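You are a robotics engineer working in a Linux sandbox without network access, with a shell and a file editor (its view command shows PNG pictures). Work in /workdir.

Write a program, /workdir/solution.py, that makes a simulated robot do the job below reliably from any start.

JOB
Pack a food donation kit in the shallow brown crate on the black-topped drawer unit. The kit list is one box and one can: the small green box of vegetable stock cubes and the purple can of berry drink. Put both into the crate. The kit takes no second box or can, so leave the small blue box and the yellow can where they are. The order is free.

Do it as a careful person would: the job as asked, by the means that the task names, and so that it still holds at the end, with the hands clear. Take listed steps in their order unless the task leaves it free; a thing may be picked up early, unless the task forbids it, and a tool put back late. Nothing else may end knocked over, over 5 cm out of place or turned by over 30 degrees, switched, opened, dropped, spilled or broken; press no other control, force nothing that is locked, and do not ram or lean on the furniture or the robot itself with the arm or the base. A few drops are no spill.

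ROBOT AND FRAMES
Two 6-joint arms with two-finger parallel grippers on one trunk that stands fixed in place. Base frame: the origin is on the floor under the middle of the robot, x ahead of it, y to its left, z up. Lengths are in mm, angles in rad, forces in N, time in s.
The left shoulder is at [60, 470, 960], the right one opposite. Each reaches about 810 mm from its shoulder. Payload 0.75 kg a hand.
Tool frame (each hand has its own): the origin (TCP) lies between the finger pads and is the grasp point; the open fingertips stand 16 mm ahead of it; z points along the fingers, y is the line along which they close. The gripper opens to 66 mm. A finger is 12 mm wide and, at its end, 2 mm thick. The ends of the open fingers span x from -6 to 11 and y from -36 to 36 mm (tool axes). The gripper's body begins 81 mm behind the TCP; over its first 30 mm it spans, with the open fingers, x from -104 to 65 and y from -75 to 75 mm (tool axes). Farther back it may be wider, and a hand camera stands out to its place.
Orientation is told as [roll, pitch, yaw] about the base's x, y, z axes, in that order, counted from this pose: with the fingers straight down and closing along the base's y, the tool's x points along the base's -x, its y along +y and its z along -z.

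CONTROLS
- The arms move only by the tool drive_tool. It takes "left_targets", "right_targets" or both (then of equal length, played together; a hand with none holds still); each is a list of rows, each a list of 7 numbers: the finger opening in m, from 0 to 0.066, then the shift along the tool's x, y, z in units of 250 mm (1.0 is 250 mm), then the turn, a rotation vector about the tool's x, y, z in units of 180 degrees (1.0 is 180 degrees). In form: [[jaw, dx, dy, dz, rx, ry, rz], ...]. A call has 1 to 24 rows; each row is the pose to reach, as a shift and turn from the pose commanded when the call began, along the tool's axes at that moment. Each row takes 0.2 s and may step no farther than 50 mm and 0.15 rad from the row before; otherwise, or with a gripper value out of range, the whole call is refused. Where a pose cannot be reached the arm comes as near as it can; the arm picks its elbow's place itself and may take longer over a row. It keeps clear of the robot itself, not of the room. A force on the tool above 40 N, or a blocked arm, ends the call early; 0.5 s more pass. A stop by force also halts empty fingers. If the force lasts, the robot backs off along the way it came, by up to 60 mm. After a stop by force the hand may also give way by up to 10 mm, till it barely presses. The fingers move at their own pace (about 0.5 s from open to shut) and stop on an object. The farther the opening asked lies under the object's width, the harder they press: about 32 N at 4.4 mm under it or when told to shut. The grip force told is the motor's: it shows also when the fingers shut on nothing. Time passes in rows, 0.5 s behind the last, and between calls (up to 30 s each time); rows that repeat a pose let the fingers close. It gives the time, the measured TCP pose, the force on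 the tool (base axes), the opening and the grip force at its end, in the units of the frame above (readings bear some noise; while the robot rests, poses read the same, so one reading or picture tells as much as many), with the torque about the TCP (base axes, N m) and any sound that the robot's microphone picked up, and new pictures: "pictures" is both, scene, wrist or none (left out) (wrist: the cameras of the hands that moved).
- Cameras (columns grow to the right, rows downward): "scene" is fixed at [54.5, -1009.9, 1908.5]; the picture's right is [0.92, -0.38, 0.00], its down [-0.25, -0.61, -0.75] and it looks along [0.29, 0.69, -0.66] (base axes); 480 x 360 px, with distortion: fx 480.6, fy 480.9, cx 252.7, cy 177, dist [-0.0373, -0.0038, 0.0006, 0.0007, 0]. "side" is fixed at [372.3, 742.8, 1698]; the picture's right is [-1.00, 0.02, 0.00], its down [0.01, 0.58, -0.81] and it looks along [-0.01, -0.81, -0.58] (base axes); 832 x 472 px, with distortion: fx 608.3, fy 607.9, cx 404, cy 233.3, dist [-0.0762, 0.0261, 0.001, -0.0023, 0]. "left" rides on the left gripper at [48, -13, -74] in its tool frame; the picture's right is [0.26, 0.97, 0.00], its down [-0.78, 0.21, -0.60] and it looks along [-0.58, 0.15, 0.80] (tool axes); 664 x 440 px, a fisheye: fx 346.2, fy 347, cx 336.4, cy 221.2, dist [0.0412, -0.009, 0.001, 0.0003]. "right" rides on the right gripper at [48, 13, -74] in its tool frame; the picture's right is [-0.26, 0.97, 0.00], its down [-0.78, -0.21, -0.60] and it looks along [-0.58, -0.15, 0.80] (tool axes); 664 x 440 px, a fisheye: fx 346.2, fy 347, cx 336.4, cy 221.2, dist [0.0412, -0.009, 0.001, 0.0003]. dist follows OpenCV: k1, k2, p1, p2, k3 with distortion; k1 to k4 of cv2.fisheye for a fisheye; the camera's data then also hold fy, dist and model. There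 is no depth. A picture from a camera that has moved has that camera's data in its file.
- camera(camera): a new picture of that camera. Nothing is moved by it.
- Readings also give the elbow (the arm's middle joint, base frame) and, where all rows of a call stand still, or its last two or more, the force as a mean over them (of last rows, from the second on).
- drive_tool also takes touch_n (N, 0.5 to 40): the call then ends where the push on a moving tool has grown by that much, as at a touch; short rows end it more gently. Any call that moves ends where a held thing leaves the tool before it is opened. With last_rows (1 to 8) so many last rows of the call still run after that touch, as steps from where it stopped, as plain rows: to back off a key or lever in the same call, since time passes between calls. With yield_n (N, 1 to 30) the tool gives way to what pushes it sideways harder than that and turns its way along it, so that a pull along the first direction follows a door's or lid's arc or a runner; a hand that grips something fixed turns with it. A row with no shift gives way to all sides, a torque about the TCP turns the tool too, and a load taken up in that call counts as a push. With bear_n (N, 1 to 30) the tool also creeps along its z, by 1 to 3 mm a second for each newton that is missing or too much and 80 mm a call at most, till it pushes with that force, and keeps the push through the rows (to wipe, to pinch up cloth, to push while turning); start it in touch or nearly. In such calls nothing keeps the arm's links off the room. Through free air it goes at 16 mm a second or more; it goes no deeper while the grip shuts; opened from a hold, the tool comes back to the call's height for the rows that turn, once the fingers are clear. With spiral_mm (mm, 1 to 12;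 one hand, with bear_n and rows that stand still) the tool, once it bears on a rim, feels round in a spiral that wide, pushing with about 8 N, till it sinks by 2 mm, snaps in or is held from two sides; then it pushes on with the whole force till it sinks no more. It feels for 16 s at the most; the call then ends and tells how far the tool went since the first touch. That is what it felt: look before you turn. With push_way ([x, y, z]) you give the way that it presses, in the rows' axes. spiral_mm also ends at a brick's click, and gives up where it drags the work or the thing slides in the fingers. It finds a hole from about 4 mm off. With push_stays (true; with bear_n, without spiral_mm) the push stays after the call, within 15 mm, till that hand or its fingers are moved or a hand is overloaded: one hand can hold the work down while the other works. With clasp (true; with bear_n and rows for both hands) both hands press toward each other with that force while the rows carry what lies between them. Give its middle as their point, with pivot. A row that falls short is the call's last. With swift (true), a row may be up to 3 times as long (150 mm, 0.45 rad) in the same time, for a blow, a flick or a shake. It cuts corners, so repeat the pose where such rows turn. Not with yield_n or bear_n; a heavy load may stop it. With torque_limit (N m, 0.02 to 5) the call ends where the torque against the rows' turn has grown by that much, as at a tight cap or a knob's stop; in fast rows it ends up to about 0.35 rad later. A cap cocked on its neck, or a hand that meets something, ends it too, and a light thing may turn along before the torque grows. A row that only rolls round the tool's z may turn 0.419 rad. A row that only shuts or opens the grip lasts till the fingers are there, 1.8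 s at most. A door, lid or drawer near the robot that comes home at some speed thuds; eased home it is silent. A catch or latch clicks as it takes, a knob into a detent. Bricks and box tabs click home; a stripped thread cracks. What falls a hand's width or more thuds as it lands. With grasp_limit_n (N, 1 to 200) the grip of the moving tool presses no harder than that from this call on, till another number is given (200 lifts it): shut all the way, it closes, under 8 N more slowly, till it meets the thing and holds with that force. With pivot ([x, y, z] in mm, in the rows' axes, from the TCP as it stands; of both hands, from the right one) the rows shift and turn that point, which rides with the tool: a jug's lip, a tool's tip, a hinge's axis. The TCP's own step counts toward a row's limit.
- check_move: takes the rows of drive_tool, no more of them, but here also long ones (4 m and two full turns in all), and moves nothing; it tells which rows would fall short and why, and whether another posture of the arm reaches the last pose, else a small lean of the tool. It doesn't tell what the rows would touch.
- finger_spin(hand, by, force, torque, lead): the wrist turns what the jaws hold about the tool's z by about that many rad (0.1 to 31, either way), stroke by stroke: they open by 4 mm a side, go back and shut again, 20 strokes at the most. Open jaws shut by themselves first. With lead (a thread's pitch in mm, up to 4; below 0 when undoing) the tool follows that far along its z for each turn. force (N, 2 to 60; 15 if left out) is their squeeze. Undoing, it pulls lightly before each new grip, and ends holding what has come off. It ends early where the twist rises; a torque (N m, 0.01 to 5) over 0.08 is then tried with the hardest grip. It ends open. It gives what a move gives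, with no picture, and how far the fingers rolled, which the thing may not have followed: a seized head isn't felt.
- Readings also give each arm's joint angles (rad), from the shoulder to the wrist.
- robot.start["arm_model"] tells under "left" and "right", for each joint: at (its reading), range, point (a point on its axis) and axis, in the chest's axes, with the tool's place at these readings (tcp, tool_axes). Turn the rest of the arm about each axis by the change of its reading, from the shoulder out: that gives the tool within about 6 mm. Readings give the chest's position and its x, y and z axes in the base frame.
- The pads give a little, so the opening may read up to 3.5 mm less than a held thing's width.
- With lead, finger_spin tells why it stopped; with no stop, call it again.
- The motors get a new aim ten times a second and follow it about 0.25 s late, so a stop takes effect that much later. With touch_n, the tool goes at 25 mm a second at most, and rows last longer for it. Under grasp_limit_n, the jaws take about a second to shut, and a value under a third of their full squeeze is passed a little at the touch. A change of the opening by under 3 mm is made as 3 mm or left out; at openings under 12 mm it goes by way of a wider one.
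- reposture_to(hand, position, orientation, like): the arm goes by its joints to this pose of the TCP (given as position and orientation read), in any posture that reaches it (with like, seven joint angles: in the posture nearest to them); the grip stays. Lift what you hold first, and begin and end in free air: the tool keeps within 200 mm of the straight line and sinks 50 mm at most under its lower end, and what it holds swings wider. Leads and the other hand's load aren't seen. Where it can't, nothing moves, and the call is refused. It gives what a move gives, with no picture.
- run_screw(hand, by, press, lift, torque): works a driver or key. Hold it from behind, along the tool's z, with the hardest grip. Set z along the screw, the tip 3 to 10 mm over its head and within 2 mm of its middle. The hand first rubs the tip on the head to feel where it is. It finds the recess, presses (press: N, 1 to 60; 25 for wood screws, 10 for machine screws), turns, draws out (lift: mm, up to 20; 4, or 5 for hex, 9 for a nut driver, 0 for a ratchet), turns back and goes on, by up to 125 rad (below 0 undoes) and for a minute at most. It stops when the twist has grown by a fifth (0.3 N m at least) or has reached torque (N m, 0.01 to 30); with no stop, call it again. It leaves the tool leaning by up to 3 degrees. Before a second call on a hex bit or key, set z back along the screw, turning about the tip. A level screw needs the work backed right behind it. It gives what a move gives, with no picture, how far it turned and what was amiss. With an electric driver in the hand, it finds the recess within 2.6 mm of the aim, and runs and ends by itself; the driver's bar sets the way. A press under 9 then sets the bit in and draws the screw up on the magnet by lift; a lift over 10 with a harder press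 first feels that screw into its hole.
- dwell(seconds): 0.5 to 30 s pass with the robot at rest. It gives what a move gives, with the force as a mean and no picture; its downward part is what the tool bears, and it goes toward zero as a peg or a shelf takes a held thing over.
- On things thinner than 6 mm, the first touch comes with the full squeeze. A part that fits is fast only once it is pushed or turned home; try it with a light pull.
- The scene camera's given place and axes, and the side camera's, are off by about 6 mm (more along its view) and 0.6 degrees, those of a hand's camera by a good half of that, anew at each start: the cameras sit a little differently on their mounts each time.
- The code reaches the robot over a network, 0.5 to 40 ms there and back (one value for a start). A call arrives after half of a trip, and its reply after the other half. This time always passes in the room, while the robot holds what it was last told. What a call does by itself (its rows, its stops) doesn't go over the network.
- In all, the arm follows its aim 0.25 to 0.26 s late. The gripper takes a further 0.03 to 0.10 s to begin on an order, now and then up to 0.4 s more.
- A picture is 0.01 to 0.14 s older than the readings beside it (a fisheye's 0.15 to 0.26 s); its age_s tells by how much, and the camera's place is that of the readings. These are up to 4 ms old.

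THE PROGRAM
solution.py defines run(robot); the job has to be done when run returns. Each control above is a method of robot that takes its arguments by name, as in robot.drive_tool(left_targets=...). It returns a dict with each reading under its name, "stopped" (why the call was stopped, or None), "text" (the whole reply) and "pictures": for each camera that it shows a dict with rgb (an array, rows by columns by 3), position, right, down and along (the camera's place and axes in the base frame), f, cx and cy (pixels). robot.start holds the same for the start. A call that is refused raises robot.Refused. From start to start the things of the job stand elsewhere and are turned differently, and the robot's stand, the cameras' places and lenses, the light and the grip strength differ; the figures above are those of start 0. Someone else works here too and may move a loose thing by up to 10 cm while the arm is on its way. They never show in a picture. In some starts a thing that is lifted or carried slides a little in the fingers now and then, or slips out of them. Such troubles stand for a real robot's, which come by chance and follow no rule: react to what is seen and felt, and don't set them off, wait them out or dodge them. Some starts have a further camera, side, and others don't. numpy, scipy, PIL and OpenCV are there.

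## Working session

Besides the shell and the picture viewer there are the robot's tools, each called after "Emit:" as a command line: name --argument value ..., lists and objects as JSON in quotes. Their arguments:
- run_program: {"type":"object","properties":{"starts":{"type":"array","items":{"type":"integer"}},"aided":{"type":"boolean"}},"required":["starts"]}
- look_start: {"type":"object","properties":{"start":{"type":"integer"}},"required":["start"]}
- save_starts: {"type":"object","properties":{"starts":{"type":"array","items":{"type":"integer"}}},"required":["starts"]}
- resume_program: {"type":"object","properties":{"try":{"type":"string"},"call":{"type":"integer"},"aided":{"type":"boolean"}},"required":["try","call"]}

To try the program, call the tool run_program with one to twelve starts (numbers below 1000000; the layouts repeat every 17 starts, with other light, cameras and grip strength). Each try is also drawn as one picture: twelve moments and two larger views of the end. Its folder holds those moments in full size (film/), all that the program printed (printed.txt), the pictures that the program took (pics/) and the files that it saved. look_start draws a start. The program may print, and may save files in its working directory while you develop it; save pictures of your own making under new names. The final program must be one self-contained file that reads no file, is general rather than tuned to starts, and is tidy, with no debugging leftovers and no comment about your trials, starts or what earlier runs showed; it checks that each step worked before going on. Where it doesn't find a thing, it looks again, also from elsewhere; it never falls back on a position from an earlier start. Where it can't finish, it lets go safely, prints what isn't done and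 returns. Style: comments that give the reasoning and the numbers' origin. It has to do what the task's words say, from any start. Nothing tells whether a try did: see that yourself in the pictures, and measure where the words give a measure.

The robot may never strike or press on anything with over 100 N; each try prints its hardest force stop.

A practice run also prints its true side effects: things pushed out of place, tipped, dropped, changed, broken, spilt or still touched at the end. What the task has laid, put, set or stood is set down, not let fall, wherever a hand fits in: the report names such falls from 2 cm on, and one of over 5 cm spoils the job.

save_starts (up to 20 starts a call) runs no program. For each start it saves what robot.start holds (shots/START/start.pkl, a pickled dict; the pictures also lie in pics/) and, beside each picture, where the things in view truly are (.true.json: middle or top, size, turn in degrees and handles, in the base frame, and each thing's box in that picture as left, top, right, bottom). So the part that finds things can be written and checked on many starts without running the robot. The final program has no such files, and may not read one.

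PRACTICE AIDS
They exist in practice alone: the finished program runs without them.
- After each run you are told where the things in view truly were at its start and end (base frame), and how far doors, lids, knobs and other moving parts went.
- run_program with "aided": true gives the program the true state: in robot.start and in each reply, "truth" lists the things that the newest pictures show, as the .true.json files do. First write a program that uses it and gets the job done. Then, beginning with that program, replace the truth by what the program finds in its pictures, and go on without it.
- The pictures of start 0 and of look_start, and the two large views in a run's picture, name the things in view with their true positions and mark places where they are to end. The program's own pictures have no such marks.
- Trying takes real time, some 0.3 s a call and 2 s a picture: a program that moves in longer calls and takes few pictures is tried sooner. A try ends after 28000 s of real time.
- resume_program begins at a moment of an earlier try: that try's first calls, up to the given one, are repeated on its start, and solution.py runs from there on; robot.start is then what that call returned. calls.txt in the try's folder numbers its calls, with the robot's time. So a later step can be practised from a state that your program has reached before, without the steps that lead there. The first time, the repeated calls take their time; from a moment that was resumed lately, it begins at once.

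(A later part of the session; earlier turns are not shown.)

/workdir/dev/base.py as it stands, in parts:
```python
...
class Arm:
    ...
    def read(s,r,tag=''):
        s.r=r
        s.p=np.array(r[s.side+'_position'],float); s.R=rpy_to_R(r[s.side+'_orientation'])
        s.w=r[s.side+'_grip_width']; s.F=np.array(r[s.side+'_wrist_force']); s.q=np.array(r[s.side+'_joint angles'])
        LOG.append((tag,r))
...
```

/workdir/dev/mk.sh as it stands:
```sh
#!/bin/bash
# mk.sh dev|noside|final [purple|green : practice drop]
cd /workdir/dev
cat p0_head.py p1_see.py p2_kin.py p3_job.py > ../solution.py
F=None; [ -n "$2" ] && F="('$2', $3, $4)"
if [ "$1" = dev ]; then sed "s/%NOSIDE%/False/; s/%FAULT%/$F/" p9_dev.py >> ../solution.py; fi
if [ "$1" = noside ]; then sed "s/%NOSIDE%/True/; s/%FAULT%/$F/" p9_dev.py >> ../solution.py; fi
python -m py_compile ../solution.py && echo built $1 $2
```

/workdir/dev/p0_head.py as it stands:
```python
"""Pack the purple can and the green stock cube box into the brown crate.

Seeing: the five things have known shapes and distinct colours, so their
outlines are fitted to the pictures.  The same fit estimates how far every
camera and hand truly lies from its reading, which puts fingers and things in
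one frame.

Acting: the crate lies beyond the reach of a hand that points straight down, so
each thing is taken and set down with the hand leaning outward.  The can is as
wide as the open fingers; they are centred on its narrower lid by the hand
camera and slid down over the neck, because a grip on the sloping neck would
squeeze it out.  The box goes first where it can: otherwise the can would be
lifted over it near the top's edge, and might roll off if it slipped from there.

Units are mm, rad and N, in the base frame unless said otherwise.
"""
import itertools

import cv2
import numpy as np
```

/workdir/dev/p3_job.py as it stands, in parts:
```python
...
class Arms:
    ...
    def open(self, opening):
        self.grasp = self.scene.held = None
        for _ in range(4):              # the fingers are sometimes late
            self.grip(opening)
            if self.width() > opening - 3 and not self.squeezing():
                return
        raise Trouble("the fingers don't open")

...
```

```bash
cd /workdir && sed -n 380,682p solution.py
```

```text
            root = np.vstack([oblong(-10, 26, 10, 42, -34), FINGER[2]])
            for sign, part in itertools.product((-1, 1), (FINGER[:2], FINGER[1:], root)):
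                view.cover(view.hidden, self.seen_from(view, sign, part.reshape(-1, 3)), 8)
            return
        eye, axes = self.camera_pose(view)
        cube = np.array(oblong(-1, 1, -1, 1, -1) + oblong(-1, 1, -1, 1, 1), float)
        for hand in HANDS:
            at, turn = read_pose(view.readings, hand)
            elbow, wrist = np.array(view.readings[hand + "_elbow"]), at - WRIST_TO_TCP * turn[:, 2]
            parts = [np.vstack([a + 28 * cube, b + 28 * cube]) for a, b in ((SHOULDER[hand], elbow), (elbow, wrist))]
            parts += [at + np.array(part) @ turn.T for part in (
                oblong(-35, 35, -70, 70, -60) + oblong(-30, 30, -40, 40, -200) + oblong(-6, 6, -36, 36, 16),
                oblong(-104, 0, -25, 25, -85) + oblong(-104, 0, -25, 25, -135))]
            for part in parts:
                view.cover(view.hidden, (part - eye) @ axes, 1)

    def mask_for(self, view, name):
        """The pixels in which the robot or a nearer thing may hide this thing."""
        mask = view.hidden.copy()
        depth = {n: np.linalg.norm(self.seen_from(view, n, s.middle)) for n, s in self.shape.items()}
        for other, shape in self.shape.items():
            if other == name or (other == "crate" and name not in depth):
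                continue
            if other != "crate":
                if name == "crate" or depth[other] < depth.get(name, np.inf):
                    grow = 3 + int(3 * view.lens["f"] / depth[other])
                    view.cover(mask, self.seen_from(view, other, shape.corners), grow)
                continue
            # Each of the crate's walls hides a thing that stands behind it.
            at, turn = self.thing_pose("crate")
            ends = (np.array([self.camera_pose(view)[0], self.thing_pose(name)[0]]) - at) @ turn
            for axis in (0, 1):
                for sign in (-1, 1):
                    if np.prod(sign * ends[:, axis] - shape.half[axis]) < 0:
                        wall = shape.corners[sign * shape.corners[:, axis] > shape.half[axis] - 12]
                        view.cover(mask, self.seen_from(view, "crate", wall), 2)
        return mask

    # -- finding things anywhere

    def support(self, votes, shape, states, place):
        """Per view and trial state, the votes within the thing's coloured outline,
        as a share of the pixels that such a thing would fill at place."""
        cos, sin = np.cos(states[:, 3]), np.sin(states[:, 3])
        turns = np.stack([cos, sin, 0 * cos, -sin, cos, 0 * cos, 0 * cos, 0 * cos, 1 + 0 * cos], 1).reshape(-1, 3, 3)
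        points = shape.skin_points @ turns + states[:, None, :3]
        normals = shape.skin_normals @ turns
        shares = []
        for view, image in votes.items():
            eye, axes = self.camera_pose(view)
            values = view.sample(image, view.pixels((points - eye) @ axes), 0)
            if shape is CRATE:          # the fridge behind it may hide its back half, but never its front
                values = np.maximum(values, values * np.clip(0.3 - shape.skin_points[:, 0] / 100, 0.1, 1))
            sight = eye - points
            areas = np.maximum((unit(sight) * normals).sum(2), 0) * shape.skin_areas / (sight ** 2).sum(2)
            # A convex body shows a quarter of its surface on average.
            full = shape.skin_areas.sum() / 4 / np.sum((eye - [*place, TOP_Z + shape.middle[2]]) ** 2)
            shares.append((areas * values).sum(1) / full)
        return np.array(shares)

    def patches(self, views, name):
        """The places on the top to which patches of the thing's colour point."""
        shape, places = SHAPES[name][0], []
        for view in views:
            eye, axes = self.camera_pose(view)
            found = cv2.morphologyEx((view.maps[name] > 0.55).astype(np.uint8), cv2.MORPH_CLOSE, np.ones((5, 5)))
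            _, _, stats, middles = cv2.connectedComponentsWithStats(found)
            largest = 1 + np.argsort(-stats[1:, cv2.CC_STAT_AREA])[:6]
            for ray, area in zip(view.rays(middles[largest]) @ axes.T, stats[largest, cv2.CC_STAT_AREA]):
                distance = (TOP_Z + 1.2 * shape.middle[2] - eye[2]) / min(ray[2], -1e-3)
                share = area * (distance / view.lens["f"]) ** 2 / (shape.skin_areas.sum() / 4)
                place = (eye + distance * ray)[:2]
                if distance > 0 and 0.06 < share < 4 and self.plausible(name, place):
                    places.append(place)
        return [p for i, p in enumerate(places) if all(np.linalg.norm(p - q) > 15 for q in places[:i])]

    def plausible(self, name, place):
        if name in self.confirmed:      # people move things by 100 mm at most
            return np.linalg.norm(place - self.state(name)[:2]) < 170
        # Ahead of the robot, near an arm, and on the same 600 mm top as the crate.
        if place[0] < 100 or min(np.linalg.norm(place - s[:2]) for s in SHOULDER.values()) > 950:
            return False
        return name == "crate" or "crate" not in self.shape or np.linalg.norm(place - self.state("crate")[:2]) < 550

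    @staticmethod
    def rating(shares):
        """The sum over the views, with the second best counted twice: a bag of
        like colour on the floor matches a place on the top from one viewpoint only."""
        return shares.sum(0) + (np.sort(shares, 0)[-2] if len(shares) > 1 else 0)

    def foot_height(self, name, shape, places):
        """Things rest on the top or on the crate's floor.  One that has
        fallen may also rest on a box, unless it would roll off."""
        inside = self.inset(places) > 0 if name != "crate" and "crate" in self.shape else 0 * places[..., 0]
        heights = TOP_Z + CRATE_FLOOR * inside
        for other, box in self.shape.items():
            if name in self.fallen and shape is not LYING_CAN and other != name and box in BOXES:
                at = self.state(other)
                over = np.linalg.norm(places[..., :2] - at[:2], axis=-1) < 22
                heights = np.where(over, at[2] + 2 * box.half[2], heights)
        return heights

    def inset(self, places, crate=None):
        """How far places lie inside the outline of the crate, where it is or in that state."""
        crate = self.state("crate") if crate is None else crate
        local = (places[..., :2] - crate[:2]) @ rot(crate[3] * UP)[:2, :2]
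        return (np.array(CRATE_SIZE[:2]) / 2 - np.abs(local)).min(-1)

    def search(self, votes, name, shapes):
        """The best supported of these ways for the thing to rest: (support per view, shape, state)."""
        best = (np.full(len(votes), -9.0), None, None)
        # A patch's middle is off by up to a third of a partly hidden thing's size.
        step = 40.0 if name == "crate" else 14.0
        # The arm cuts the crate's patch into pieces, so a known crate is sought around its last pose.
        known = name == "crate" and name in self.confirmed
        seeds = [self.state(name)[:2]] if known else self.patches(votes, name)
        for shape, (x, y) in itertools.product(shapes, seeds):
            round_ = shape is STANDING_CAN
            turns = ([0.0] if round_ else self.state(name)[3] + np.arange(-15, 16, 15) * DEG if known
                     else np.arctan2(y, x) + np.arange(-75, 76, 30) * DEG)
            trials = np.array([(x + i * step, y + j * step, 0, turn) for turn in turns
                               for i in range(-2, 3) for j in range(-2, 3)])
            for scale in (0.5, 0.25, 0.125, 0):
                trials[:, 2] = self.foot_height(name, shape, trials)
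                place = self.state(name)[:2] if name in self.confirmed else (x, y)
                shares = self.support(votes, shape, trials, place)
                # Of two places that fit a half hidden crate alike, the nearer one is meant.
                pick = (self.rating(shares) - known * np.linalg.norm(trials[:, :2] - place, axis=1) / 800).argmax()
                state = trials[pick]
                trials = state + scale * np.array([(i * step, j * step, 0, k * 30 * DEG) for i in (-1, 0, 1)
                                                   for j in (-1, 0, 1) for k in ((0,) if round_ else (-1, 0, 1))])
            if self.rating(shares[:, pick]) > self.rating(best[0]):
                best = (shares[:, pick], shape, state)
        return best

    # -- fitting outlines

    def trace(self, view, name, mask):
        """The unhidden points of a body's outline, with their pixels, outward normals and px per mm."""
        matrix, offset = self.to_camera(view, name)
        points, ways, inward = self.shape[name].outline(-offset @ matrix.T) if name in THINGS else PAD_OUTLINE
        pixels, ahead, inside = (view.pixels(p @ matrix + offset) for p in (points, points + ways, points + inward))
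        normals = unit(ahead - pixels) @ [[0, 1], [-1, 0]]
        normals *= -np.sign(((inside - pixels) * normals).sum(1, keepdims=True))
        px_per_mm = view.lens["f"] / np.linalg.norm(points @ matrix + offset, axis=1)
        keep = view.sample(mask.astype(np.float32), pixels[None], 1)[0] == 0 if len(points) else []
        return points[keep], pixels[keep], normals[keep], px_per_mm[keep]

    def edge_rows(self, view, name, mask, shrink):
        """Compare one body's outline with one picture.  Gives the state's indices
        that it depends on, the Jacobian, the offsets found (px) and their weights."""
        points, pixels, normals, px_per_mm = self.trace(view, name, mask)
        if len(points) < 4:
            return None
        finger = name not in THINGS
        owners = [] if finger else [name, view.name]
        columns = np.concatenate([self.index[n] for n in owners + [view.name + " mount"] if n in self.index])
        jacobian = np.empty((len(points), len(columns)))
        for c, column in enumerate(columns):
            nudged = self.x.copy()
            nudged[column] += 1e-4
            m, o = self.to_camera(view, name, nudged)
            jacobian[:, c] = ((view.pixels(points @ m + o) - pixels) * normals).sum(1) / 1e-4

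        # Search along each normal, as far as the outline's place is in doubt,
        # for the strongest step out of the colour.
        doubt = np.sqrt(np.median((jacobian @ self.cov[np.ix_(columns, columns)] * jacobian).sum(1)))
        reach = int(max(np.clip(2.5 * doubt, 5, 45) * shrink, 4 + np.median(px_per_mm)))
        steps = np.arange(-reach - 4, reach + 5)
        lines = pixels[:, None] + steps[:, None] * normals[:, None]
        profile = view.sample(view.maps["finger" if finger else name], lines, 0)
        blind = view.sample(mask.astype(np.float32), lines, 1) > 0
        windows = np.lib.stride_tricks.sliding_window_view
        drop = windows(profile, 7, 1) @ (np.array([1, 2, 2, 0, -2, -2, -1]) / 5)
        drop[windows(blind, 7, 1).any(2)] = np.nan
        before, here, after = drop[:, :-2], drop[:, 1:-1], drop[:, 2:]
        peaks = np.where((here >= before) & (here > after), here, 0)
        pick = (peaks * np.exp(-0.7 * (steps[4:-4] / reach) ** 2)).argmax(1)
        row = np.arange(len(points))
        good = peaks[row, pick] > (0.1 if finger else 0.25)
        if good.sum() < 4:
            return None
        before, here, after = (a[row, pick][good] for a in (before, here, after))
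        found = steps[4:-4][pick][good] + 0.5 * (after - before) / (2 * here - before - after)

        # An edge is good to a pixel plus the shape's own error.  Neighbours err
        # together, so a whole outline counts as no more than 16 points.
        noise = np.hypot(1.0, (2.5 if name == "crate" else 0.5) * px_per_mm[good])
        outlier = 1 + (found / np.maximum(1.5 * noise, reach / 3)) ** 2
        weights = min(1, 16 / len(points)) / (noise ** 2 + (reach / 4) ** 2 * (shrink > 0)) / outlier ** 2
        return columns, jacobian[good], found, weights

    def fit(self, views, prior, cov):
        """One update of the filter: wide searches first, then narrower ones."""
        self.cov, information = cov, np.linalg.inv(cov)
        for shrink in (1, 1, 0.6, 0.6, 0.35, 0.2, 0, 0):
            hessian, gradient = information.copy(), information @ (prior - self.x)
            for view in views:
                self.mask_robot(view)
                bodies = [(name, self.mask_for(view, name)) for name in self.shape if name != self.held]
                if view.name in HANDS and view.jaw > 50 and not self.held:
                    bodies += [(sign, 0 * view.hidden) for sign in (-1, 1)]
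                for name, mask in bodies:
                    rows = self.edge_rows(view, name, mask, shrink)
                    if rows:
                        columns, jacobian, found, weights = rows
                        hessian[np.ix_(columns, columns)] += jacobian.T * weights @ jacobian
                        gradient[columns] += jacobian.T * weights @ found
            self.x = self.x + np.linalg.solve(hessian, gradient)
        self.cov = np.linalg.inv(hessian)

    def loosen(self, views):
        """Allow for what may have changed since the last look."""
        def add(name, spread):
            self.cov[self.index[name], self.index[name]] += np.square(spread)
        for name in self.shape:         # nudges too small for the search to notice
            add(name, [2.5, 2.5, 0, 1.5 * DEG if name == "crate" else 4 * DEG])
        for view in views:
            if view.name in HANDS:
                joints = np.array(view.readings[view.name + "_joint angles"])
                change = joints - self.last_joints.get(view.name, joints)
                self.last_joints[view.name] = joints
                # Most of a hand's error arises before its last joint and doesn't roll with it.
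                i, carry = self.index[view.name], np.eye(len(self.x))
                carry[np.ix_(i, i)] = np.kron(np.eye(2), rot(-ROLL_SENSE[view.name] * change[-1] * UP))
                self.x, self.cov = carry @ self.x, carry @ self.cov @ carry.T
                # Play in the joints, and sag that changes with posture.
                moved = min(np.linalg.norm(change), 1.5)
                add(view.name, [1 + 4 * moved] * 3 + [(0.4 + 1.3 * moved) * DEG] * 3)

    def judge(self, views, name):
        """The votes on a thing, and per view the support for where it is believed to be."""
        votes = {view: view.votes(name, self.mask_for(view, name)) for view in views}
        if name not in self.shape:
            return votes, np.zeros(len(views))
        state = self.state(name)
        return votes, self.support(votes, self.shape[name], state[None], state[:2])[:, 0]

    def relocate(self, views, name, ratio, margin):
        """Put a thing that is new, or that fits clearly better elsewhere, there, and tell so."""
        votes, shares = self.judge(views, name)
        new, shape, state = self.search(votes, name, SHAPES[name] if name in self.fallen else SHAPES[name][:1])
        clearest = new.argmax()         # a thing already known must fit better in that view as well
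        if (self.rating(new) > ratio * max(self.rating(shares), 0) + margin
                and (name not in self.confirmed or new[clearest] > ratio * shares[clearest] + margin / 3)):
            self.put(name, shape, state)
            return True
        if shares.sum() < -0.2:         # its place is in plain view, and empty
            self.forget(name)
        return False

    def agreement(self, view, name):
        """The share of the thing's outline that has its colour just inside and not just outside.
        A few points say little, so ten more are counted as misses."""
        points, pixels, normals, px_per_mm = self.trace(view, name, self.mask_for(view, name))
        if len(points) < 4:
            return 0
        step = (1.5 + px_per_mm[:, None]) * normals
        inside, outside = view.sample(view.colour(name), np.array([pixels - step, pixels + step]), 0)
        return (inside - outside).sum() / (len(points) + 10)

    def choose_rest(self, views, name, prior, cov):
        """A standing can's colour fills a lying can's outline just as well.  So fit each other
        way to rest too, and keep the one whose edges clearly agree best with the first view."""
        votes, current = self.judge(views, name)[0], self.shape[name]
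        options = [(self.agreement(views[0], name) + 0.12, current, self.x, self.cov)]
        for _, shape, state in [self.search(votes, name, [s]) for s in SHAPES[name] if s is not current]:
            if shape:
                self.x, self.cov = prior.copy(), cov.copy()
                self.put(name, shape, state, [10, 10, 1, 15 * DEG])
                self.fit(views, self.x.copy(), self.cov)
                options.append((self.agreement(views[0], name), shape, self.x, self.cov))
        _, self.shape[name], self.x, self.cov = max(options, key=lambda option: option[0])

    def update(self, views, subject=None):
        """Take in pictures of one moment, the first of which may be aimed at a subject.
        The crate goes first: it is large enough to be found by cameras that are still
        degrees off, and then shows how far off they are."""
        self.loosen(views)
        # A hand's camera is too near to the crate to tell that it has moved.
        judges = [view for view in views if view.name not in HANDS or "crate" not in self.confirmed]
        for view in views:
            self.mask_robot(view)
        self.relocate(judges, "crate", 1.04, 0.04)
        prior, cov = self.x.copy(), self.cov.copy()
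        self.fit(views, prior, cov)
        # The mirror image of a hidden thing rates up to 0.25, and mustn't pass for the thing.
        moved = [name for name in THINGS[1:] if name != self.held
                 and self.relocate(views, name, 1.2, 0.3 if name in self.confirmed else 0.15)]
        if moved:                       # do the fit over, with these things in their new places
            i = np.concatenate([self.index[name] for name in moved])
            prior[i], cov[i, :], cov[:, i] = self.x[i], self.cov[i, :], self.cov[:, i]
            self.fit(views, prior, cov)
        if subject in self.fallen and subject in self.shape:
            self.choose_rest(views, subject, prior, cov)
        for name in THINGS:
            shares = self.judge(views, name)[1]
            self.evidence[name] = dict(zip((view.name for view in views), shares))
            if np.sum(shares > 0.1) > 1:
                self.confirmed.add(name)


# ---------------------------------------------------------------- planning
```

```bash
cd /workdir/dev && cp p1_see.py p1_see.v9 && cp p2_kin.py p2_kin.v8 && cp p3_job.py p3_job.v8 && python - <<'E'
s=open('p1_see.py').read()
s=s.replace('trial state','guessed state').replace('trials','guesses')
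s=s.replace("""for turn in turns
                               for i in range(-2, 3)""","""for turn in turns
                                for i in range(-2, 3)""")
s=s.replace("""for i in (-1, 0, 1)
                                                   for j in (-1, 0, 1) for k""","""for i in (-1, 0, 1)
                                                    for j in (-1, 0, 1) for k""")
open('p1_see.py','w').write(s)
E
diff p1_see.v9 p1_see.py; ./mk.sh final; awk 'length>120{print FNR": "length}' ../solution.py
python - <<'E'
import ast,re,collections
src=open('/workdir/solution.py').read()
t=ast.parse(src)
defs=[n.name for n in ast.walk(t) if isinstance(n,(ast.FunctionDef,ast.ClassDef))]
consts=[x.id for n in t.body if isinstance(n,ast.Assign) for tt in n.targets for x in ast.walk(tt) if isinstance(x,ast.Name)]
for d in defs+consts:
    if len(re.findall(r'\b'+d+r'\b',src))<2: print('unused',d)
E
md5sum ../solution.py
```

```text
400c400
<         """Per view and trial state, the votes within the thing's coloured outline,
---
>         """Per view and guessed state, the votes within the thing's coloured outline,
479,480c479,480
<             trials = np.array([(x + i * step, y + j * step, 0, turn) for turn in turns
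<                                for i in range(-2, 3) for j in range(-2, 3)])
---
>             guesses = np.array([(x + i * step, y + j * step, 0, turn) for turn in turns
>                                 for i in range(-2, 3) for j in range(-2, 3)])
482c482
<                 trials[:, 2] = self.foot_height(name, shape, trials)
---
>                 guesses[:, 2] = self.foot_height(name, shape, guesses)
484c484
<                 shares = self.support(votes, shape, trials, place)
---
>                 shares = self.support(votes, shape, guesses, place)
486,489c486,489
<                 pick = (self.rating(shares) - known * np.linalg.norm(trials[:, :2] - place, axis=1) / 800).argmax()
<                 state = trials[pick]
<                 trials = state + scale * np.array([(i * step, j * step, 0, k * 30 * DEG) for i in (-1, 0, 1)
<                                                    for j in (-1, 0, 1) for k in ((0,) if round_ else (-1, 0, 1))])
---
>                 pick = (self.rating(shares) - known * np.linalg.norm(guesses[:, :2] - place, axis=1) / 800).argmax()
>                 state = guesses[pick]
>                 guesses = state + scale * np.array([(i * step, j * step, 0, k * 30 * DEG) for i in (-1, 0, 1)
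>                                                     for j in (-1, 0, 1) for k in ((0,) if round_ else (-1, 0, 1))])
built final
cbc8b6947e82e8c7ac36e7cf1bfc07ba  ../solution.py
```

Emit:
run_program --starts '[114,115,116,117,118,119,120,121,122,123,124,125]' --aided false

```text
start 114: the program ran to its end; ended at 98 s after 88 calls; force stops 0; side effects: none; picture: runs/025_start114/film.png
truly, at the start (base frame, mm): stock cube box middle [404.0, -76.0, 930.0], turned -135.0 degrees; onion tray middle [612.0, 18.0, 940.0], turned -133.0 degrees; drink can middle [258.0, -166.0, 962.0], turned 41.0 degrees; stock cube box middle [530.0, -198.0, 930.0], turned 43.0 degrees; drink can middle [423.0, -293.0, 962.0], turned -166.0 degrees; top kitchen drawer middle [521.0, -116.0, 784.0], slid to 0.0 (shut 0.0, open 400.0)
truly, at the end (base frame, mm): stock cube box middle [525.0, 39.0, 934.0], turned -132.0 degrees; onion tray middle [612.0, 18.0, 940.0], turned -133.0 degrees; drink can middle [580.0, -16.0, 966.0], turned 46.0 degrees; stock cube box middle [530.0, -198.0, 930.0], turned 43.0 degrees; drink can middle [423.0, -293.0, 962.0], turned -166.0 degrees
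truly, parts that move: top kitchen drawer slides from 0 (shut) to 400 (open) mm: 0 at the start, 0 to 0 on the way, 0 at the end; second kitchen drawer slides from 0 (shut) to 400 (open) mm: 0 at the start, 0 to 0 on the way, 0 at the end; third kitchen drawer slides from 0 (shut) to 400 (open) mm: 0 at the start, 0 to 0 on the way, 0 at the end; fridge door turns from 0 (shut) to 100 (open) degrees: 0 at the start, 0 to 0 on the way, 0 at the end
Done: the green box is in the crate.
Done: the purple can is in the crate.

start 115: the program ran to its end; ended at 104 s after 89 calls; force stops 0; side effects: none; picture: runs/025_start115/film.png
truly, at the start (base frame, mm): stock cube box middle [389.0, -86.0, 930.0], turned 131.0 degrees; onion tray middle [671.0, -117.0, 940.0], turned -129.0 degrees; drink can middle [291.0, -236.0, 962.0], turned 39.0 degrees; stock cube box middle [622.0, -389.0, 930.0], turned 59.0 degrees; drink can middle [450.0, -386.0, 962.0], turned 23.0 degrees
truly, at the end (base frame, mm): stock cube box middle [552.0, -93.0, 934.0], turned -142.0 degrees; onion tray middle [671.0, -117.0, 940.0], turned -129.0 degrees; drink can middle [613.0, -140.0, 966.0], turned 24.0 degrees; stock cube box middle [622.0, -389.0, 930.0], turned 59.0 degrees; drink can middle [450.0, -386.0, 962.0], turned 23.0 degrees
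truly, parts that move: top kitchen drawer slides from 0 (shut) to 400 (open) mm: 0 at the start, 0 to 0 on the way, 0 at the end; second kitchen drawer slides from 0 (shut) to 400 (open) mm: 0 at the start, 0 to 0 on the way, 0 at the end; third kitchen drawer slides from 0 (shut) to 400 (open) mm: 0 at the start, 0 to 0 on the way, 0 at the end
Done: the green box is in the crate.
Done: the purple can is in the crate.

start 116: the program ran to its end; ended at 102 s after 96 calls; force stops 0; side effects: none; picture: runs/025_start116/film.png
truly, at the start (base frame, mm): stock cube box middle [294.0, -134.0, 930.0], turned 68.0 degrees; onion tray middle [596.0, -30.0, 940.0], turned 44.0 degrees; drink can middle [354.0, -202.0, 962.0], turned 33.0 degrees; stock cube box middle [571.0, -398.0, 930.0], turned 1.0 degrees; drink can middle [437.0, -373.0, 962.0], turned 40.0 degrees
truly, at the end (base frame, mm): stock cube box middle [523.0, -35.0, 934.0], turned 43.0 degrees; onion tray middle [596.0, -30.0, 940.0], turned 44.0 degrees; drink can middle [631.0, -131.0, 966.0], turned 43.0 degrees; stock cube box middle [571.0, -398.0, 930.0], turned 1.0 degrees; drink can middle [437.0, -373.0, 962.0], turned 40.0 degrees
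truly, parts that move: top kitchen drawer slides from 0 (shut) to 400 (open) mm: 0 at the start, 0 to 0 on the way, 0 at the end; second kitchen drawer slides from 0 (shut) to 400 (open) mm: 0 at the start, 0 to 0 on the way, 0 at the end; third kitchen drawer slides from 0 (shut) to 400 (open) mm: 0 at the start, 0 to 0 on the way, 0 at the end
the green box: the can is in the way, and goes first
Done: the green box is in the crate.
Done: the purple can is in the crate.

start 117: the program ran to its end; ended at 240 s after 200 calls; force stops 0; side effects: none; picture: runs/025_start117/film.png
truly, at the start (base frame, mm): stock cube box middle [460.0, -123.0, 930.0], turned -1.0 degrees; onion tray middle [660.0, -54.0, 940.0], turned 44.0 degrees; drink can middle [406.0, -283.0, 962.0], turned -150.0 degrees; stock cube box middle [621.0, -272.0, 930.0], turned 166.0 degrees; drink can middle [615.0, -454.0, 962.0], turned -123.0 degrees
truly, at the end (base frame, mm): stock cube box middle [556.0, -1.0, 934.0], turned 44.0 degrees; onion tray middle [675.0, -38.0, 940.0], turned 45.0 degrees; drink can middle [604.0, -42.0, 942.0], turned -52.0 degrees; stock cube box middle [621.0, -272.0, 930.0], turned 166.0 degrees; drink can middle [615.0, -454.0, 962.0], turned -123.0 degrees
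truly, parts that move: top kitchen drawer slides from 0 (shut) to 400 (open) mm: 0 at the start, 0 to 0 on the way, 0 at the end; second kitchen drawer slides from 0 (shut) to 400 (open) mm: 0 at the start, 0 to 0 on the way, 0 at the end
the purple can: something has been moved
the purple can: it slipped out of the fingers
the purple can: it slipped out of the fingers
the purple can: it slipped out of the fingers
the purple can: it slipped out of the fingers
Done: the green box is in the crate.
Done: the purple can is in the crate.

start 118: the program ran to its end; ended at 115 s after 109 calls; force stops 0; side effects: none; picture: runs/025_start118/film.png
truly, at the start (base frame, mm): stock cube box middle [441.0, -235.0, 930.0], turned -56.0 degrees; onion tray middle [630.0, -56.0, 940.0], turned 50.0 degrees; drink can middle [344.0, -183.0, 962.0], turned 54.0 degrees; stock cube box middle [576.0, -305.0, 930.0], turned 137.0 degrees; drink can middle [568.0, -453.0, 962.0], turned 101.0 degrees
truly, at the end (base frame, mm): stock cube box middle [514.0, -26.0, 934.0], turned -136.0 degrees; onion tray middle [630.0, -56.0, 940.0], turned 50.0 degrees; drink can middle [579.0, -72.0, 966.0], turned 49.0 degrees; stock cube box middle [576.0, -305.0, 930.0], turned 137.0 degrees; drink can middle [568.0, -453.0, 962.0], turned 101.0 degrees
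truly, parts that move: top kitchen drawer slides from 0 (shut) to 400 (open) mm: 0 at the start, 0 to 0 on the way, 0 at the end; second kitchen drawer slides from 0 (shut) to 400 (open) mm: 0 at the start, 0 to 0 on the way, 0 at the end; third kitchen drawer slides from 0 (shut) to 400 (open) mm: 0 at the start, 0 to 0 on the way, 0 at the end
the purple can: something has been moved
Done: the green box is in the crate.
Done: the purple can is in the crate.

start 119: the program ran to its end; ended at 114 s after 106 calls; force stops 0; side effects: none; picture: runs/025_start119/film.png
truly, at the start (base frame, mm): stock cube box middle [369.0, -260.0, 930.0], turned -84.0 degrees; onion tray middle [629.0, -98.0, 940.0], turned 54.0 degrees; drink can middle [295.0, -186.0, 962.0], turned -146.0 degrees; stock cube box middle [500.0, -310.0, 930.0], turned -110.0 degrees; drink can middle [475.0, -423.0, 962.0], turned -143.0 degrees
truly, at the end (base frame, mm): stock cube box middle [517.0, -56.0, 934.0], turned -138.0 degrees; onion tray middle [630.0, -97.0, 940.0], turned 54.0 degrees; drink can middle [586.0, -107.0, 966.0], turned -150.0 degrees; stock cube box middle [500.0, -310.0, 930.0], turned -110.0 degrees; drink can middle [475.0, -423.0, 962.0], turned -143.0 degrees
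truly, parts that move: top kitchen drawer slides from 0 (shut) to 400 (open) mm: 0 at the start, 0 to 0 on the way, 0 at the end; second kitchen drawer slides from 0 (shut) to 400 (open) mm: 0 at the start, 0 to 0 on the way, 0 at the end; third kitchen drawer slides from 0 (shut) to 400 (open) mm: 0 at the start, 0 to 0 on the way, 0 at the end
the purple can: something has been moved
Done: the green box is in the crate.
Done: the purple can is in the crate.

start 120: the program ran to its end; ended at 116 s after 102 calls; force stops 0; side effects: none; picture: runs/025_start120/film.png
truly, at the start (base frame, mm): stock cube box middle [326.0, -168.0, 930.0], turned 100.0 degrees; onion tray middle [532.0, -98.0, 940.0], turned -138.0 degrees; drink can middle [223.0, -229.0, 962.0], turned 7.0 degrees; stock cube box middle [397.0, -310.0, 930.0], turned -82.0 degrees; drink can middle [462.0, -418.0, 962.0], turned -66.0 degrees
truly, at the end (base frame, mm): stock cube box middle [589.0, -130.0, 934.0], turned 31.0 degrees; onion tray middle [532.0, -97.0, 940.0], turned -138.0 degrees; drink can middle [522.0, -48.0, 966.0], turned 16.0 degrees; stock cube box middle [397.0, -310.0, 930.0], turned -82.0 degrees; drink can middle [462.0, -418.0, 962.0], turned -66.0 degrees
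truly, parts that move: top kitchen drawer slides from 0 (shut) to 400 (open) mm: 0 at the start, 0 to 0 on the way, 0 at the end; second kitchen drawer slides from 0 (shut) to 400 (open) mm: 0 at the start, 0 to 0 on the way, 0 at the end; third kitchen drawer slides from 0 (shut) to 400 (open) mm: 0 at the start, 0 to 0 on the way, 0 at the end
the purple can: something has been moved
Done: the green box is in the crate.
Done: the purple can is in the crate.

start 121: the program ran to its end; ended at 91 s after 87 calls; force stops 0; side effects: none; picture: runs/025_start121/film.png
truly, at the start (base frame, mm): stock cube box middle [486.0, -205.0, 930.0], turned -139.0 degrees; onion tray middle [674.0, -95.0, 940.0], turned 57.0 degrees; drink can middle [405.0, -179.0, 962.0], turned 48.0 degrees; stock cube box middle [576.0, -386.0, 930.0], turned 164.0 degrees; drink can middle [515.0, -461.0, 962.0], turned 138.0 degrees
truly, at the end (base frame, mm): stock cube box middle [531.0, -86.0, 944.0], turned -123.0 degrees; onion tray middle [674.0, -95.0, 940.0], turned 56.0 degrees; drink can middle [666.0, -159.0, 966.0], turned 38.0 degrees; stock cube box middle [576.0, -386.0, 930.0], turned 164.0 degrees; drink can middle [515.0, -461.0, 962.0], turned 138.0 degrees
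truly, parts that move: top kitchen drawer slides from 0 (shut) to 400 (open) mm: 0 at the start, 0 to 0 on the way, 0 at the end; second kitchen drawer slides from 0 (shut) to 400 (open) mm: 0 at the start, 0 to 0 on the way, 0 at the end; third kitchen drawer slides from 0 (shut) to 400 (open) mm: 0 at the start, 0 to 0 on the way, 0 at the end
the green box: the can is in the way, and goes first
the green box: it slipped out of the fingers
Done: the green box is in the crate.
Done: the purple can is in the crate.

start 122: the program ran to its end; ended at 119 s after 107 calls; force stops 0; side effects: none; picture: runs/025_start122/film.png
truly, at the start (base frame, mm): stock cube box middle [354.0, -54.0, 930.0], turned -76.0 degrees; onion tray middle [631.0, -8.0, 940.0], turned 40.0 degrees; drink can middle [264.0, -156.0, 962.0], turned -6.0 degrees; stock cube box middle [579.0, -234.0, 930.0], turned -165.0 degrees; drink can middle [555.0, -380.0, 962.0], turned -166.0 degrees
truly, at the end (base frame, mm): stock cube box middle [596.0, -45.0, 934.0], turned -142.0 degrees; onion tray middle [631.0, -9.0, 940.0], turned 39.0 degrees; drink can middle [668.0, -141.0, 966.0], turned -17.0 degrees; stock cube box middle [579.0, -234.0, 930.0], turned -165.0 degrees; drink can middle [555.0, -380.0, 962.0], turned -166.0 degrees
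truly, parts that move: top kitchen drawer slides from 0 (shut) to 400 (open) mm: 0 at the start, 0 to 0 on the way, 0 at the end; second kitchen drawer slides from 0 (shut) to 400 (open) mm: 0 at the start, 0 to 0 on the way, 0 at the end; third kitchen drawer slides from 0 (shut) to 400 (open) mm: 0 at the start, 0 to 0 on the way, 0 at the end
the green box: the can is in the way, and goes first
the green box: something has been moved
Done: the green box is in the crate.
Done: the purple can is in the crate.

start 123: the program ran to its end; ended at 117 s after 112 calls; force stops 0; side effects: none; picture: runs/025_start123/film.png
truly, at the start (base frame, mm): stock cube box middle [376.0, -215.0, 930.0], turned -113.0 degrees; onion tray middle [619.0, -47.0, 940.0], turned -132.0 degrees; drink can middle [284.0, -153.0, 962.0], turned 165.0 degrees; stock cube box middle [597.0, -318.0, 930.0], turned -111.0 degrees; drink can middle [561.0, -431.0, 962.0], turned -70.0 degrees
truly, at the end (base frame, mm): stock cube box middle [499.0, -13.0, 934.0], turned -133.0 degrees; onion tray middle [620.0, -47.0, 940.0], turned -132.0 degrees; drink can middle [614.0, -101.0, 966.0], turned 138.0 degrees; stock cube box middle [597.0, -318.0, 930.0], turned -111.0 degrees; drink can middle [561.0, -431.0, 962.0], turned -70.0 degrees
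truly, parts that move: top kitchen drawer slides from 0 (shut) to 400 (open) mm: 0 at the start, 0 to 0 on the way, 0 at the end; second kitchen drawer slides from 0 (shut) to 400 (open) mm: 0 at the start, 0 to 0 on the way, 0 at the end; third kitchen drawer slides from 0 (shut) to 400 (open) mm: 0 at the start, 0 to 0 on the way, 0 at the end
the green box: the can is in the way, and goes first
the purple can: something has been moved
Done: the green box is in the crate.
Done: the purple can is in the crate.

start 124: the program ran to its end; ended at 122 s after 106 calls; force stops 0; side effects: none; picture: runs/025_start124/film.png
truly, at the start (base frame, mm): stock cube box middle [301.0, -79.0, 930.0], turned 159.0 degrees; onion tray middle [574.0, 25.0, 940.0], turned -135.0 degrees; drink can middle [349.0, -221.0, 962.0], turned -58.0 degrees; stock cube box middle [591.0, -320.0, 930.0], turned 143.0 degrees; drink can middle [517.0, -395.0, 962.0], turned 95.0 degrees
truly, at the end (base frame, mm): stock cube box middle [523.0, 5.0, 934.0], turned -134.0 degrees; onion tray middle [574.0, 26.0, 940.0], turned -135.0 degrees; drink can middle [588.0, -46.0, 966.0], turned -60.0 degrees; stock cube box middle [591.0, -320.0, 930.0], turned 143.0 degrees; drink can middle [517.0, -395.0, 962.0], turned 95.0 degrees
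truly, parts that move: top kitchen drawer slides from 0 (shut) to 400 (open) mm: 0 at the start, 0 to 0 on the way, 0 at the end; second kitchen drawer slides from 0 (shut) to 400 (open) mm: 0 at the start, 0 to 0 on the way, 0 at the end; third kitchen drawer slides from 0 (shut) to 400 (open) mm: 0 at the start, 0 to 0 on the way, 0 at the end
the green box: something has been moved
Done: the green box is in the crate.
Done: the purple can is in the crate.

start 125: the program ran to its end; ended at 117 s after 111 calls; force stops 0; side effects: none; picture: runs/025_start125/film.png
truly, at the start (base frame, mm): stock cube box middle [342.0, -136.0, 930.0], turned 90.0 degrees; onion tray middle [609.0, -153.0, 940.0], turned 46.0 degrees; drink can middle [280.0, -242.0, 962.0], turned -50.0 degrees; stock cube box middle [464.0, -288.0, 930.0], turned 176.0 degrees; drink can middle [488.0, -390.0, 962.0], turned -48.0 degrees; top kitchen drawer middle [521.0, -186.0, 784.0], slid to 0.0 (shut 0.0, open 400.0)
truly, at the end (base frame, mm): stock cube box middle [566.0, -78.0, 934.0], turned 37.0 degrees; onion tray middle [609.0, -153.0, 940.0], turned 46.0 degrees; drink can middle [645.0, -182.0, 966.0], turned -59.0 degrees; stock cube box middle [464.0, -288.0, 930.0], turned 176.0 degrees; drink can middle [488.0, -390.0, 962.0], turned -48.0 degrees
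truly, parts that move: top kitchen drawer slides from 0 (shut) to 400 (open) mm: 0 at the start, 0 to 0 on the way, 0 at the end; second kitchen drawer slides from 0 (shut) to 400 (open) mm: 0 at the start, 0 to 0 on the way, 0 at the end; third kitchen drawer slides from 0 (shut) to 400 (open) mm: 0 at the start, 0 to 0 on the way, 0 at the end
the green box: the can is in the way, and goes first
the purple can: something has been moved
Done: the green box is in the crate.
Done: the purple can is in the crate.
```

View /workdir/runs/025_start117/film.png

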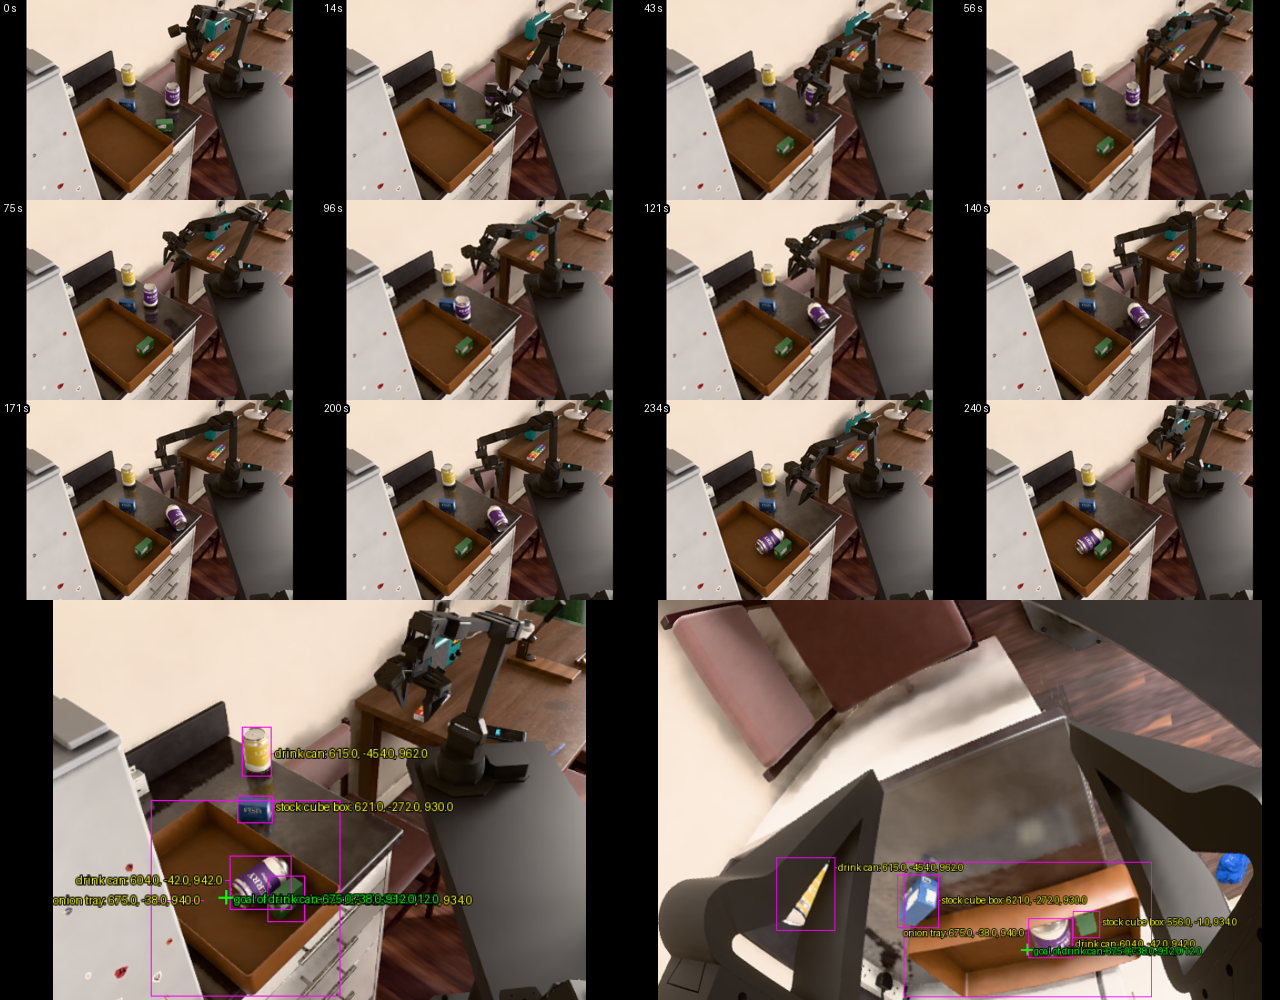

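View /workdir/runs/025_start121/film.png

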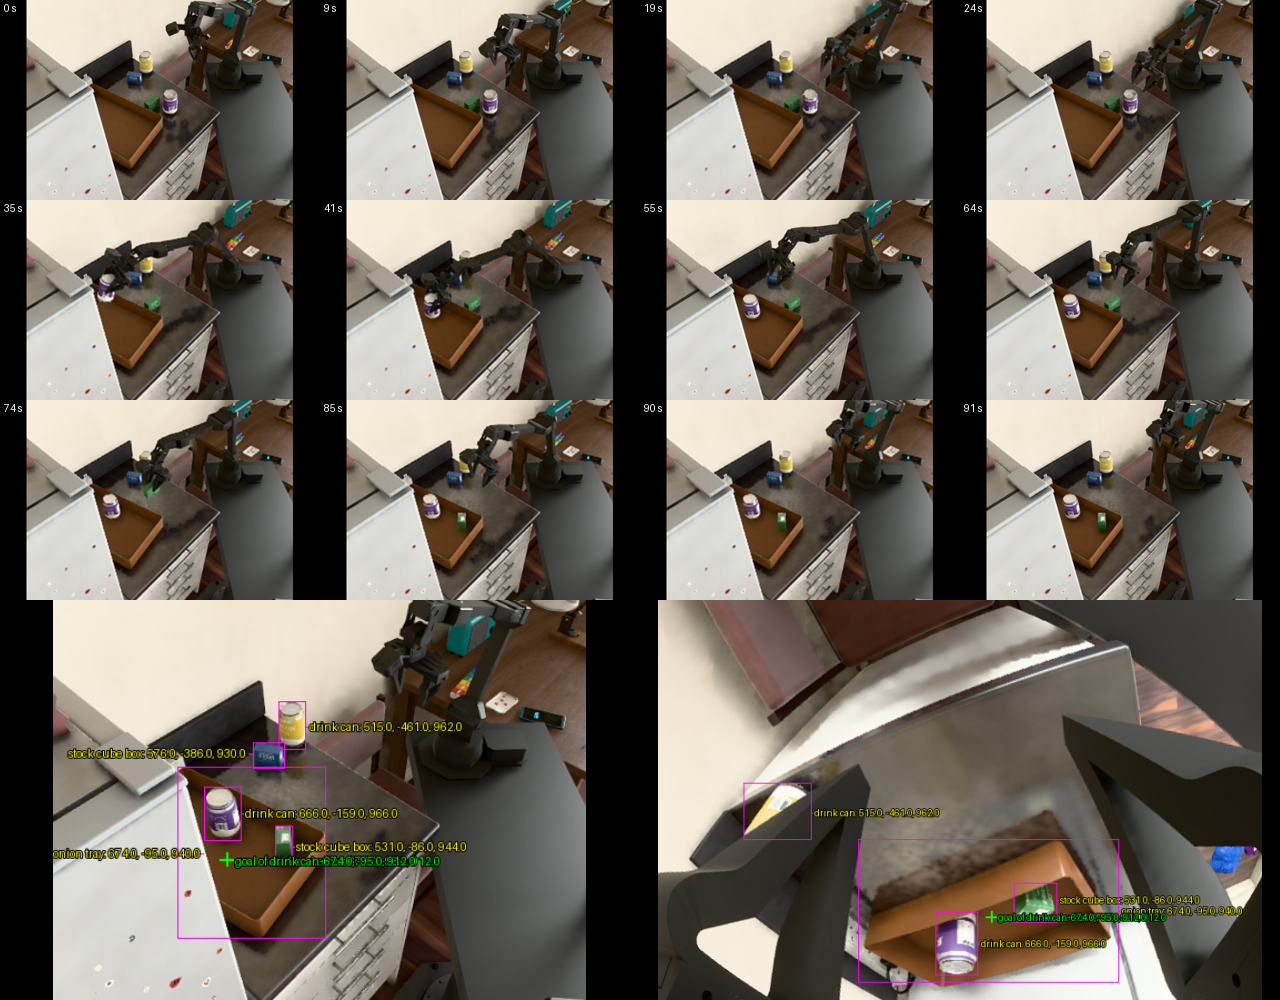

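```bash
cd /workdir/runs/025_start117; ls . pics | head -100; cut -c1-160 calls.txt | sed -n 60,200p
```

```text
.:
calls.txt
film
film.png
pics
printed.txt
solution.py

pics:
000_left.json
000_left.png
000_right.json
000_right.png
000_scene.json
000_scene.png
000_side.json
000_side.png
003_right.json
003_right.png
004_scene.json
004_scene.png
005_side.json
005_side.png
010_right.json
010_right.png
011_scene.json
011_scene.png
014_right.json
014_right.png
015_scene.json
015_scene.png
023_right.json
023_right.png
024_scene.json
024_scene.png
025_side.json
025_side.png
044_right.json
044_right.png
045_scene.json
045_scene.png
046_side.json
046_side.png
050_right.json
050_right.png
051_scene.json
051_scene.png
052_side.json
052_side.png
057_right.json
057_right.png
058_scene.json
058_scene.png
062_right.json
062_right.png
063_scene.json
063_scene.png
070_right.json
070_right.png
071_scene.json
071_scene.png
072_side.json
072_side.png
077_right.json
077_right.png
078_scene.json
078_scene.png
082_right.json
082_right.png
083_scene.json
083_scene.png
098_right.json
098_right.png
099_scene.json
099_scene.png
100_side.json
100_side.png
105_right.json
105_right.png
106_scene.json
106_scene.png
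110_right.json
110_right.png
111_scene.json
111_scene.png
125_right.json
125_right.png
126_scene.json
126_scene.png
127_side.json
127_side.png
130_right.json
130_right.png
131_scene.json
131_scene.png
132_side.json
132_side.png
137_right.json
137_right.png
138_scene.json
60 67.6 s dwell
61 67.7 s camera
62 67.8 s camera
63 67.8 s camera
64 71.8 s drive_tool
65 73.7 s drive_tool
66 74.8 s dwell
67 74.8 s camera
68 74.9 s camera
69 76.6 s drive_tool
70 77.3 s drive_tool
71 78.4 s dwell
72 78.4 s camera
73 78.5 s camera
74 80.2 s drive_tool
75 80.9 s drive_tool
76 83.7 s drive_tool
77 84.4 s drive_tool
78 85.7 s drive_tool
79 87.4 s drive_tool
80 90.0 s drive_tool
81 91.4 s drive_tool
82 92.9 s drive_tool
83 94.9 s drive_tool
84 95.9 s dwell
85 96.0 s camera
86 96.1 s camera
87 96.1 s camera
88 100.5 s drive_tool
89 102.1 s drive_tool
90 103.1 s dwell
91 103.2 s camera
92 103.2 s camera
93 105.2 s drive_tool
94 105.9 s drive_tool
95 106.9 s dwell
96 107.0 s camera
97 107.1 s camera
98 108.9 s drive_tool
99 111.5 s drive_tool
100 112.2 s drive_tool
101 113.5 s drive_tool
102 116.8 s drive_tool
103 118.2 s drive_tool
104 118.9 s drive_tool
105 121.1 s drive_tool
106 122.6 s drive_tool
107 124.7 s drive_tool
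108 125.7 s dwell
109 125.7 s camera
110 125.8 s camera
111 125.9 s camera
112 129.5 s drive_tool
113 130.5 s dwell
114 130.5 s camera
115 130.6 s camera
116 130.7 s camera
117 134.2 s drive_tool
118 138.6 s drive_tool
119 139.6 s dwell
120 139.7 s camera
121 139.8 s camera
122 141.6 s drive_tool
123 142.3 s drive_tool
124 143.3 s dwell
125 143.4 s camera
126 143.5 s camera
127 146.5 s drive_tool
128 147.9 s drive_tool
129 149.8 s drive_tool
130 151.4 s drive_tool
131 152.8 s drive_tool
132 153.6 s drive_tool
133 155.3 s drive_tool
134 156.8 s drive_tool
135 160.4 s drive_tool
136 161.4 s dwell
137 161.5 s camera
138 161.6 s camera
139 161.7 s camera
140 165.5 s drive_tool
141 169.5 s drive_tool
142 170.5 s dwell
143 170.5 s camera
144 170.6 s camera
145 172.4 s drive_tool
146 173.5 s dwell
147 173.5 s camera
148 173.6 s camera
149 176.8 s drive_tool
150 178.1 s drive_tool
151 180.5 s drive_tool
152 181.9 s drive_tool
153 182.6 s drive_tool
154 184.4 s drive_tool
155 185.7 s drive_tool
156 189.8 s drive_tool
157 190.8 s dwell
158 190.8 s camera
159 190.9 s camera
160 191.0 s camera
161 194.8 s drive_tool
162 198.8 s drive_tool
163 199.8 s dwell
164 199.8 s camera
165 199.9 s camera
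166 201.7 s drive_tool
167 202.4 s drive_tool
168 203.5 s dwell
169 203.5 s camera
170 203.6 s camera
171 206.7 s drive_tool
172 208.1 s drive_tool
173 209.9 s drive_tool
174 213.7 s drive_tool
175 214.7 s dwell
176 214.7 s camera
177 214.8 s camera
178 214.9 s camera
179 217.6 s drive_tool
180 219.0 s drive_tool
181 220.1 s drive_tool
182 221.2 s drive_tool
183 222.2 s drive_tool
184 222.9 s drive_tool
185 223.9 s drive_tool
186 224.6 s drive_tool
187 226.0 s drive_tool
188 227.1 s drive_tool
189 229.7 s drive_tool
190 231.4 s drive_tool
191 233.2 s drive_tool
192 234.2 s dwell
193 234.3 s camera
194 234.4 s camera
195 234.4 s camera
196 239.2 s drive_tool
197 240.2 s dwell
198 240.3 s camera
199 240.4 s camera
200 240.4 s camera
```

```bash
cd /workdir/dev && cp ../solution.py sol_final_025.py && ./mk.sh dev
```

```text
built dev
```

Emit:
run_program --starts '[117]' --aided false

```text
start 117: the program ran to its end; ended at 97 s after 87 calls; force stops 0; side effects: none; picture: runs/026_start117/film.png
truly, at the start (base frame, mm): stock cube box middle [460.0, -123.0, 930.0], turned -1.0 degrees; onion tray middle [660.0, -54.0, 940.0], turned 44.0 degrees; drink can middle [406.0, -283.0, 962.0], turned -150.0 degrees; stock cube box middle [621.0, -272.0, 930.0], turned 166.0 degrees; drink can middle [615.0, -454.0, 962.0], turned -123.0 degrees
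truly, at the end (base frame, mm): stock cube box middle [546.0, -13.0, 934.0], turned 43.0 degrees; onion tray middle [660.0, -54.0, 940.0], turned 44.0 degrees; drink can middle [600.0, -71.0, 966.0], turned -131.0 degrees; stock cube box middle [621.0, -272.0, 930.0], turned 166.0 degrees; drink can middle [615.0, -454.0, 962.0], turned -123.0 degrees
truly, parts that move: top kitchen drawer slides from 0 (shut) to 400 (open) mm: 0 at the start, 0 to 0 on the way, 0 at the end; second kitchen drawer slides from 0 (shut) to 400 (open) mm: 0 at the start, 0 to 0 on the way, 0 at the end
Done: the green box is in the crate.
Done: the purple can is in the crate.
```

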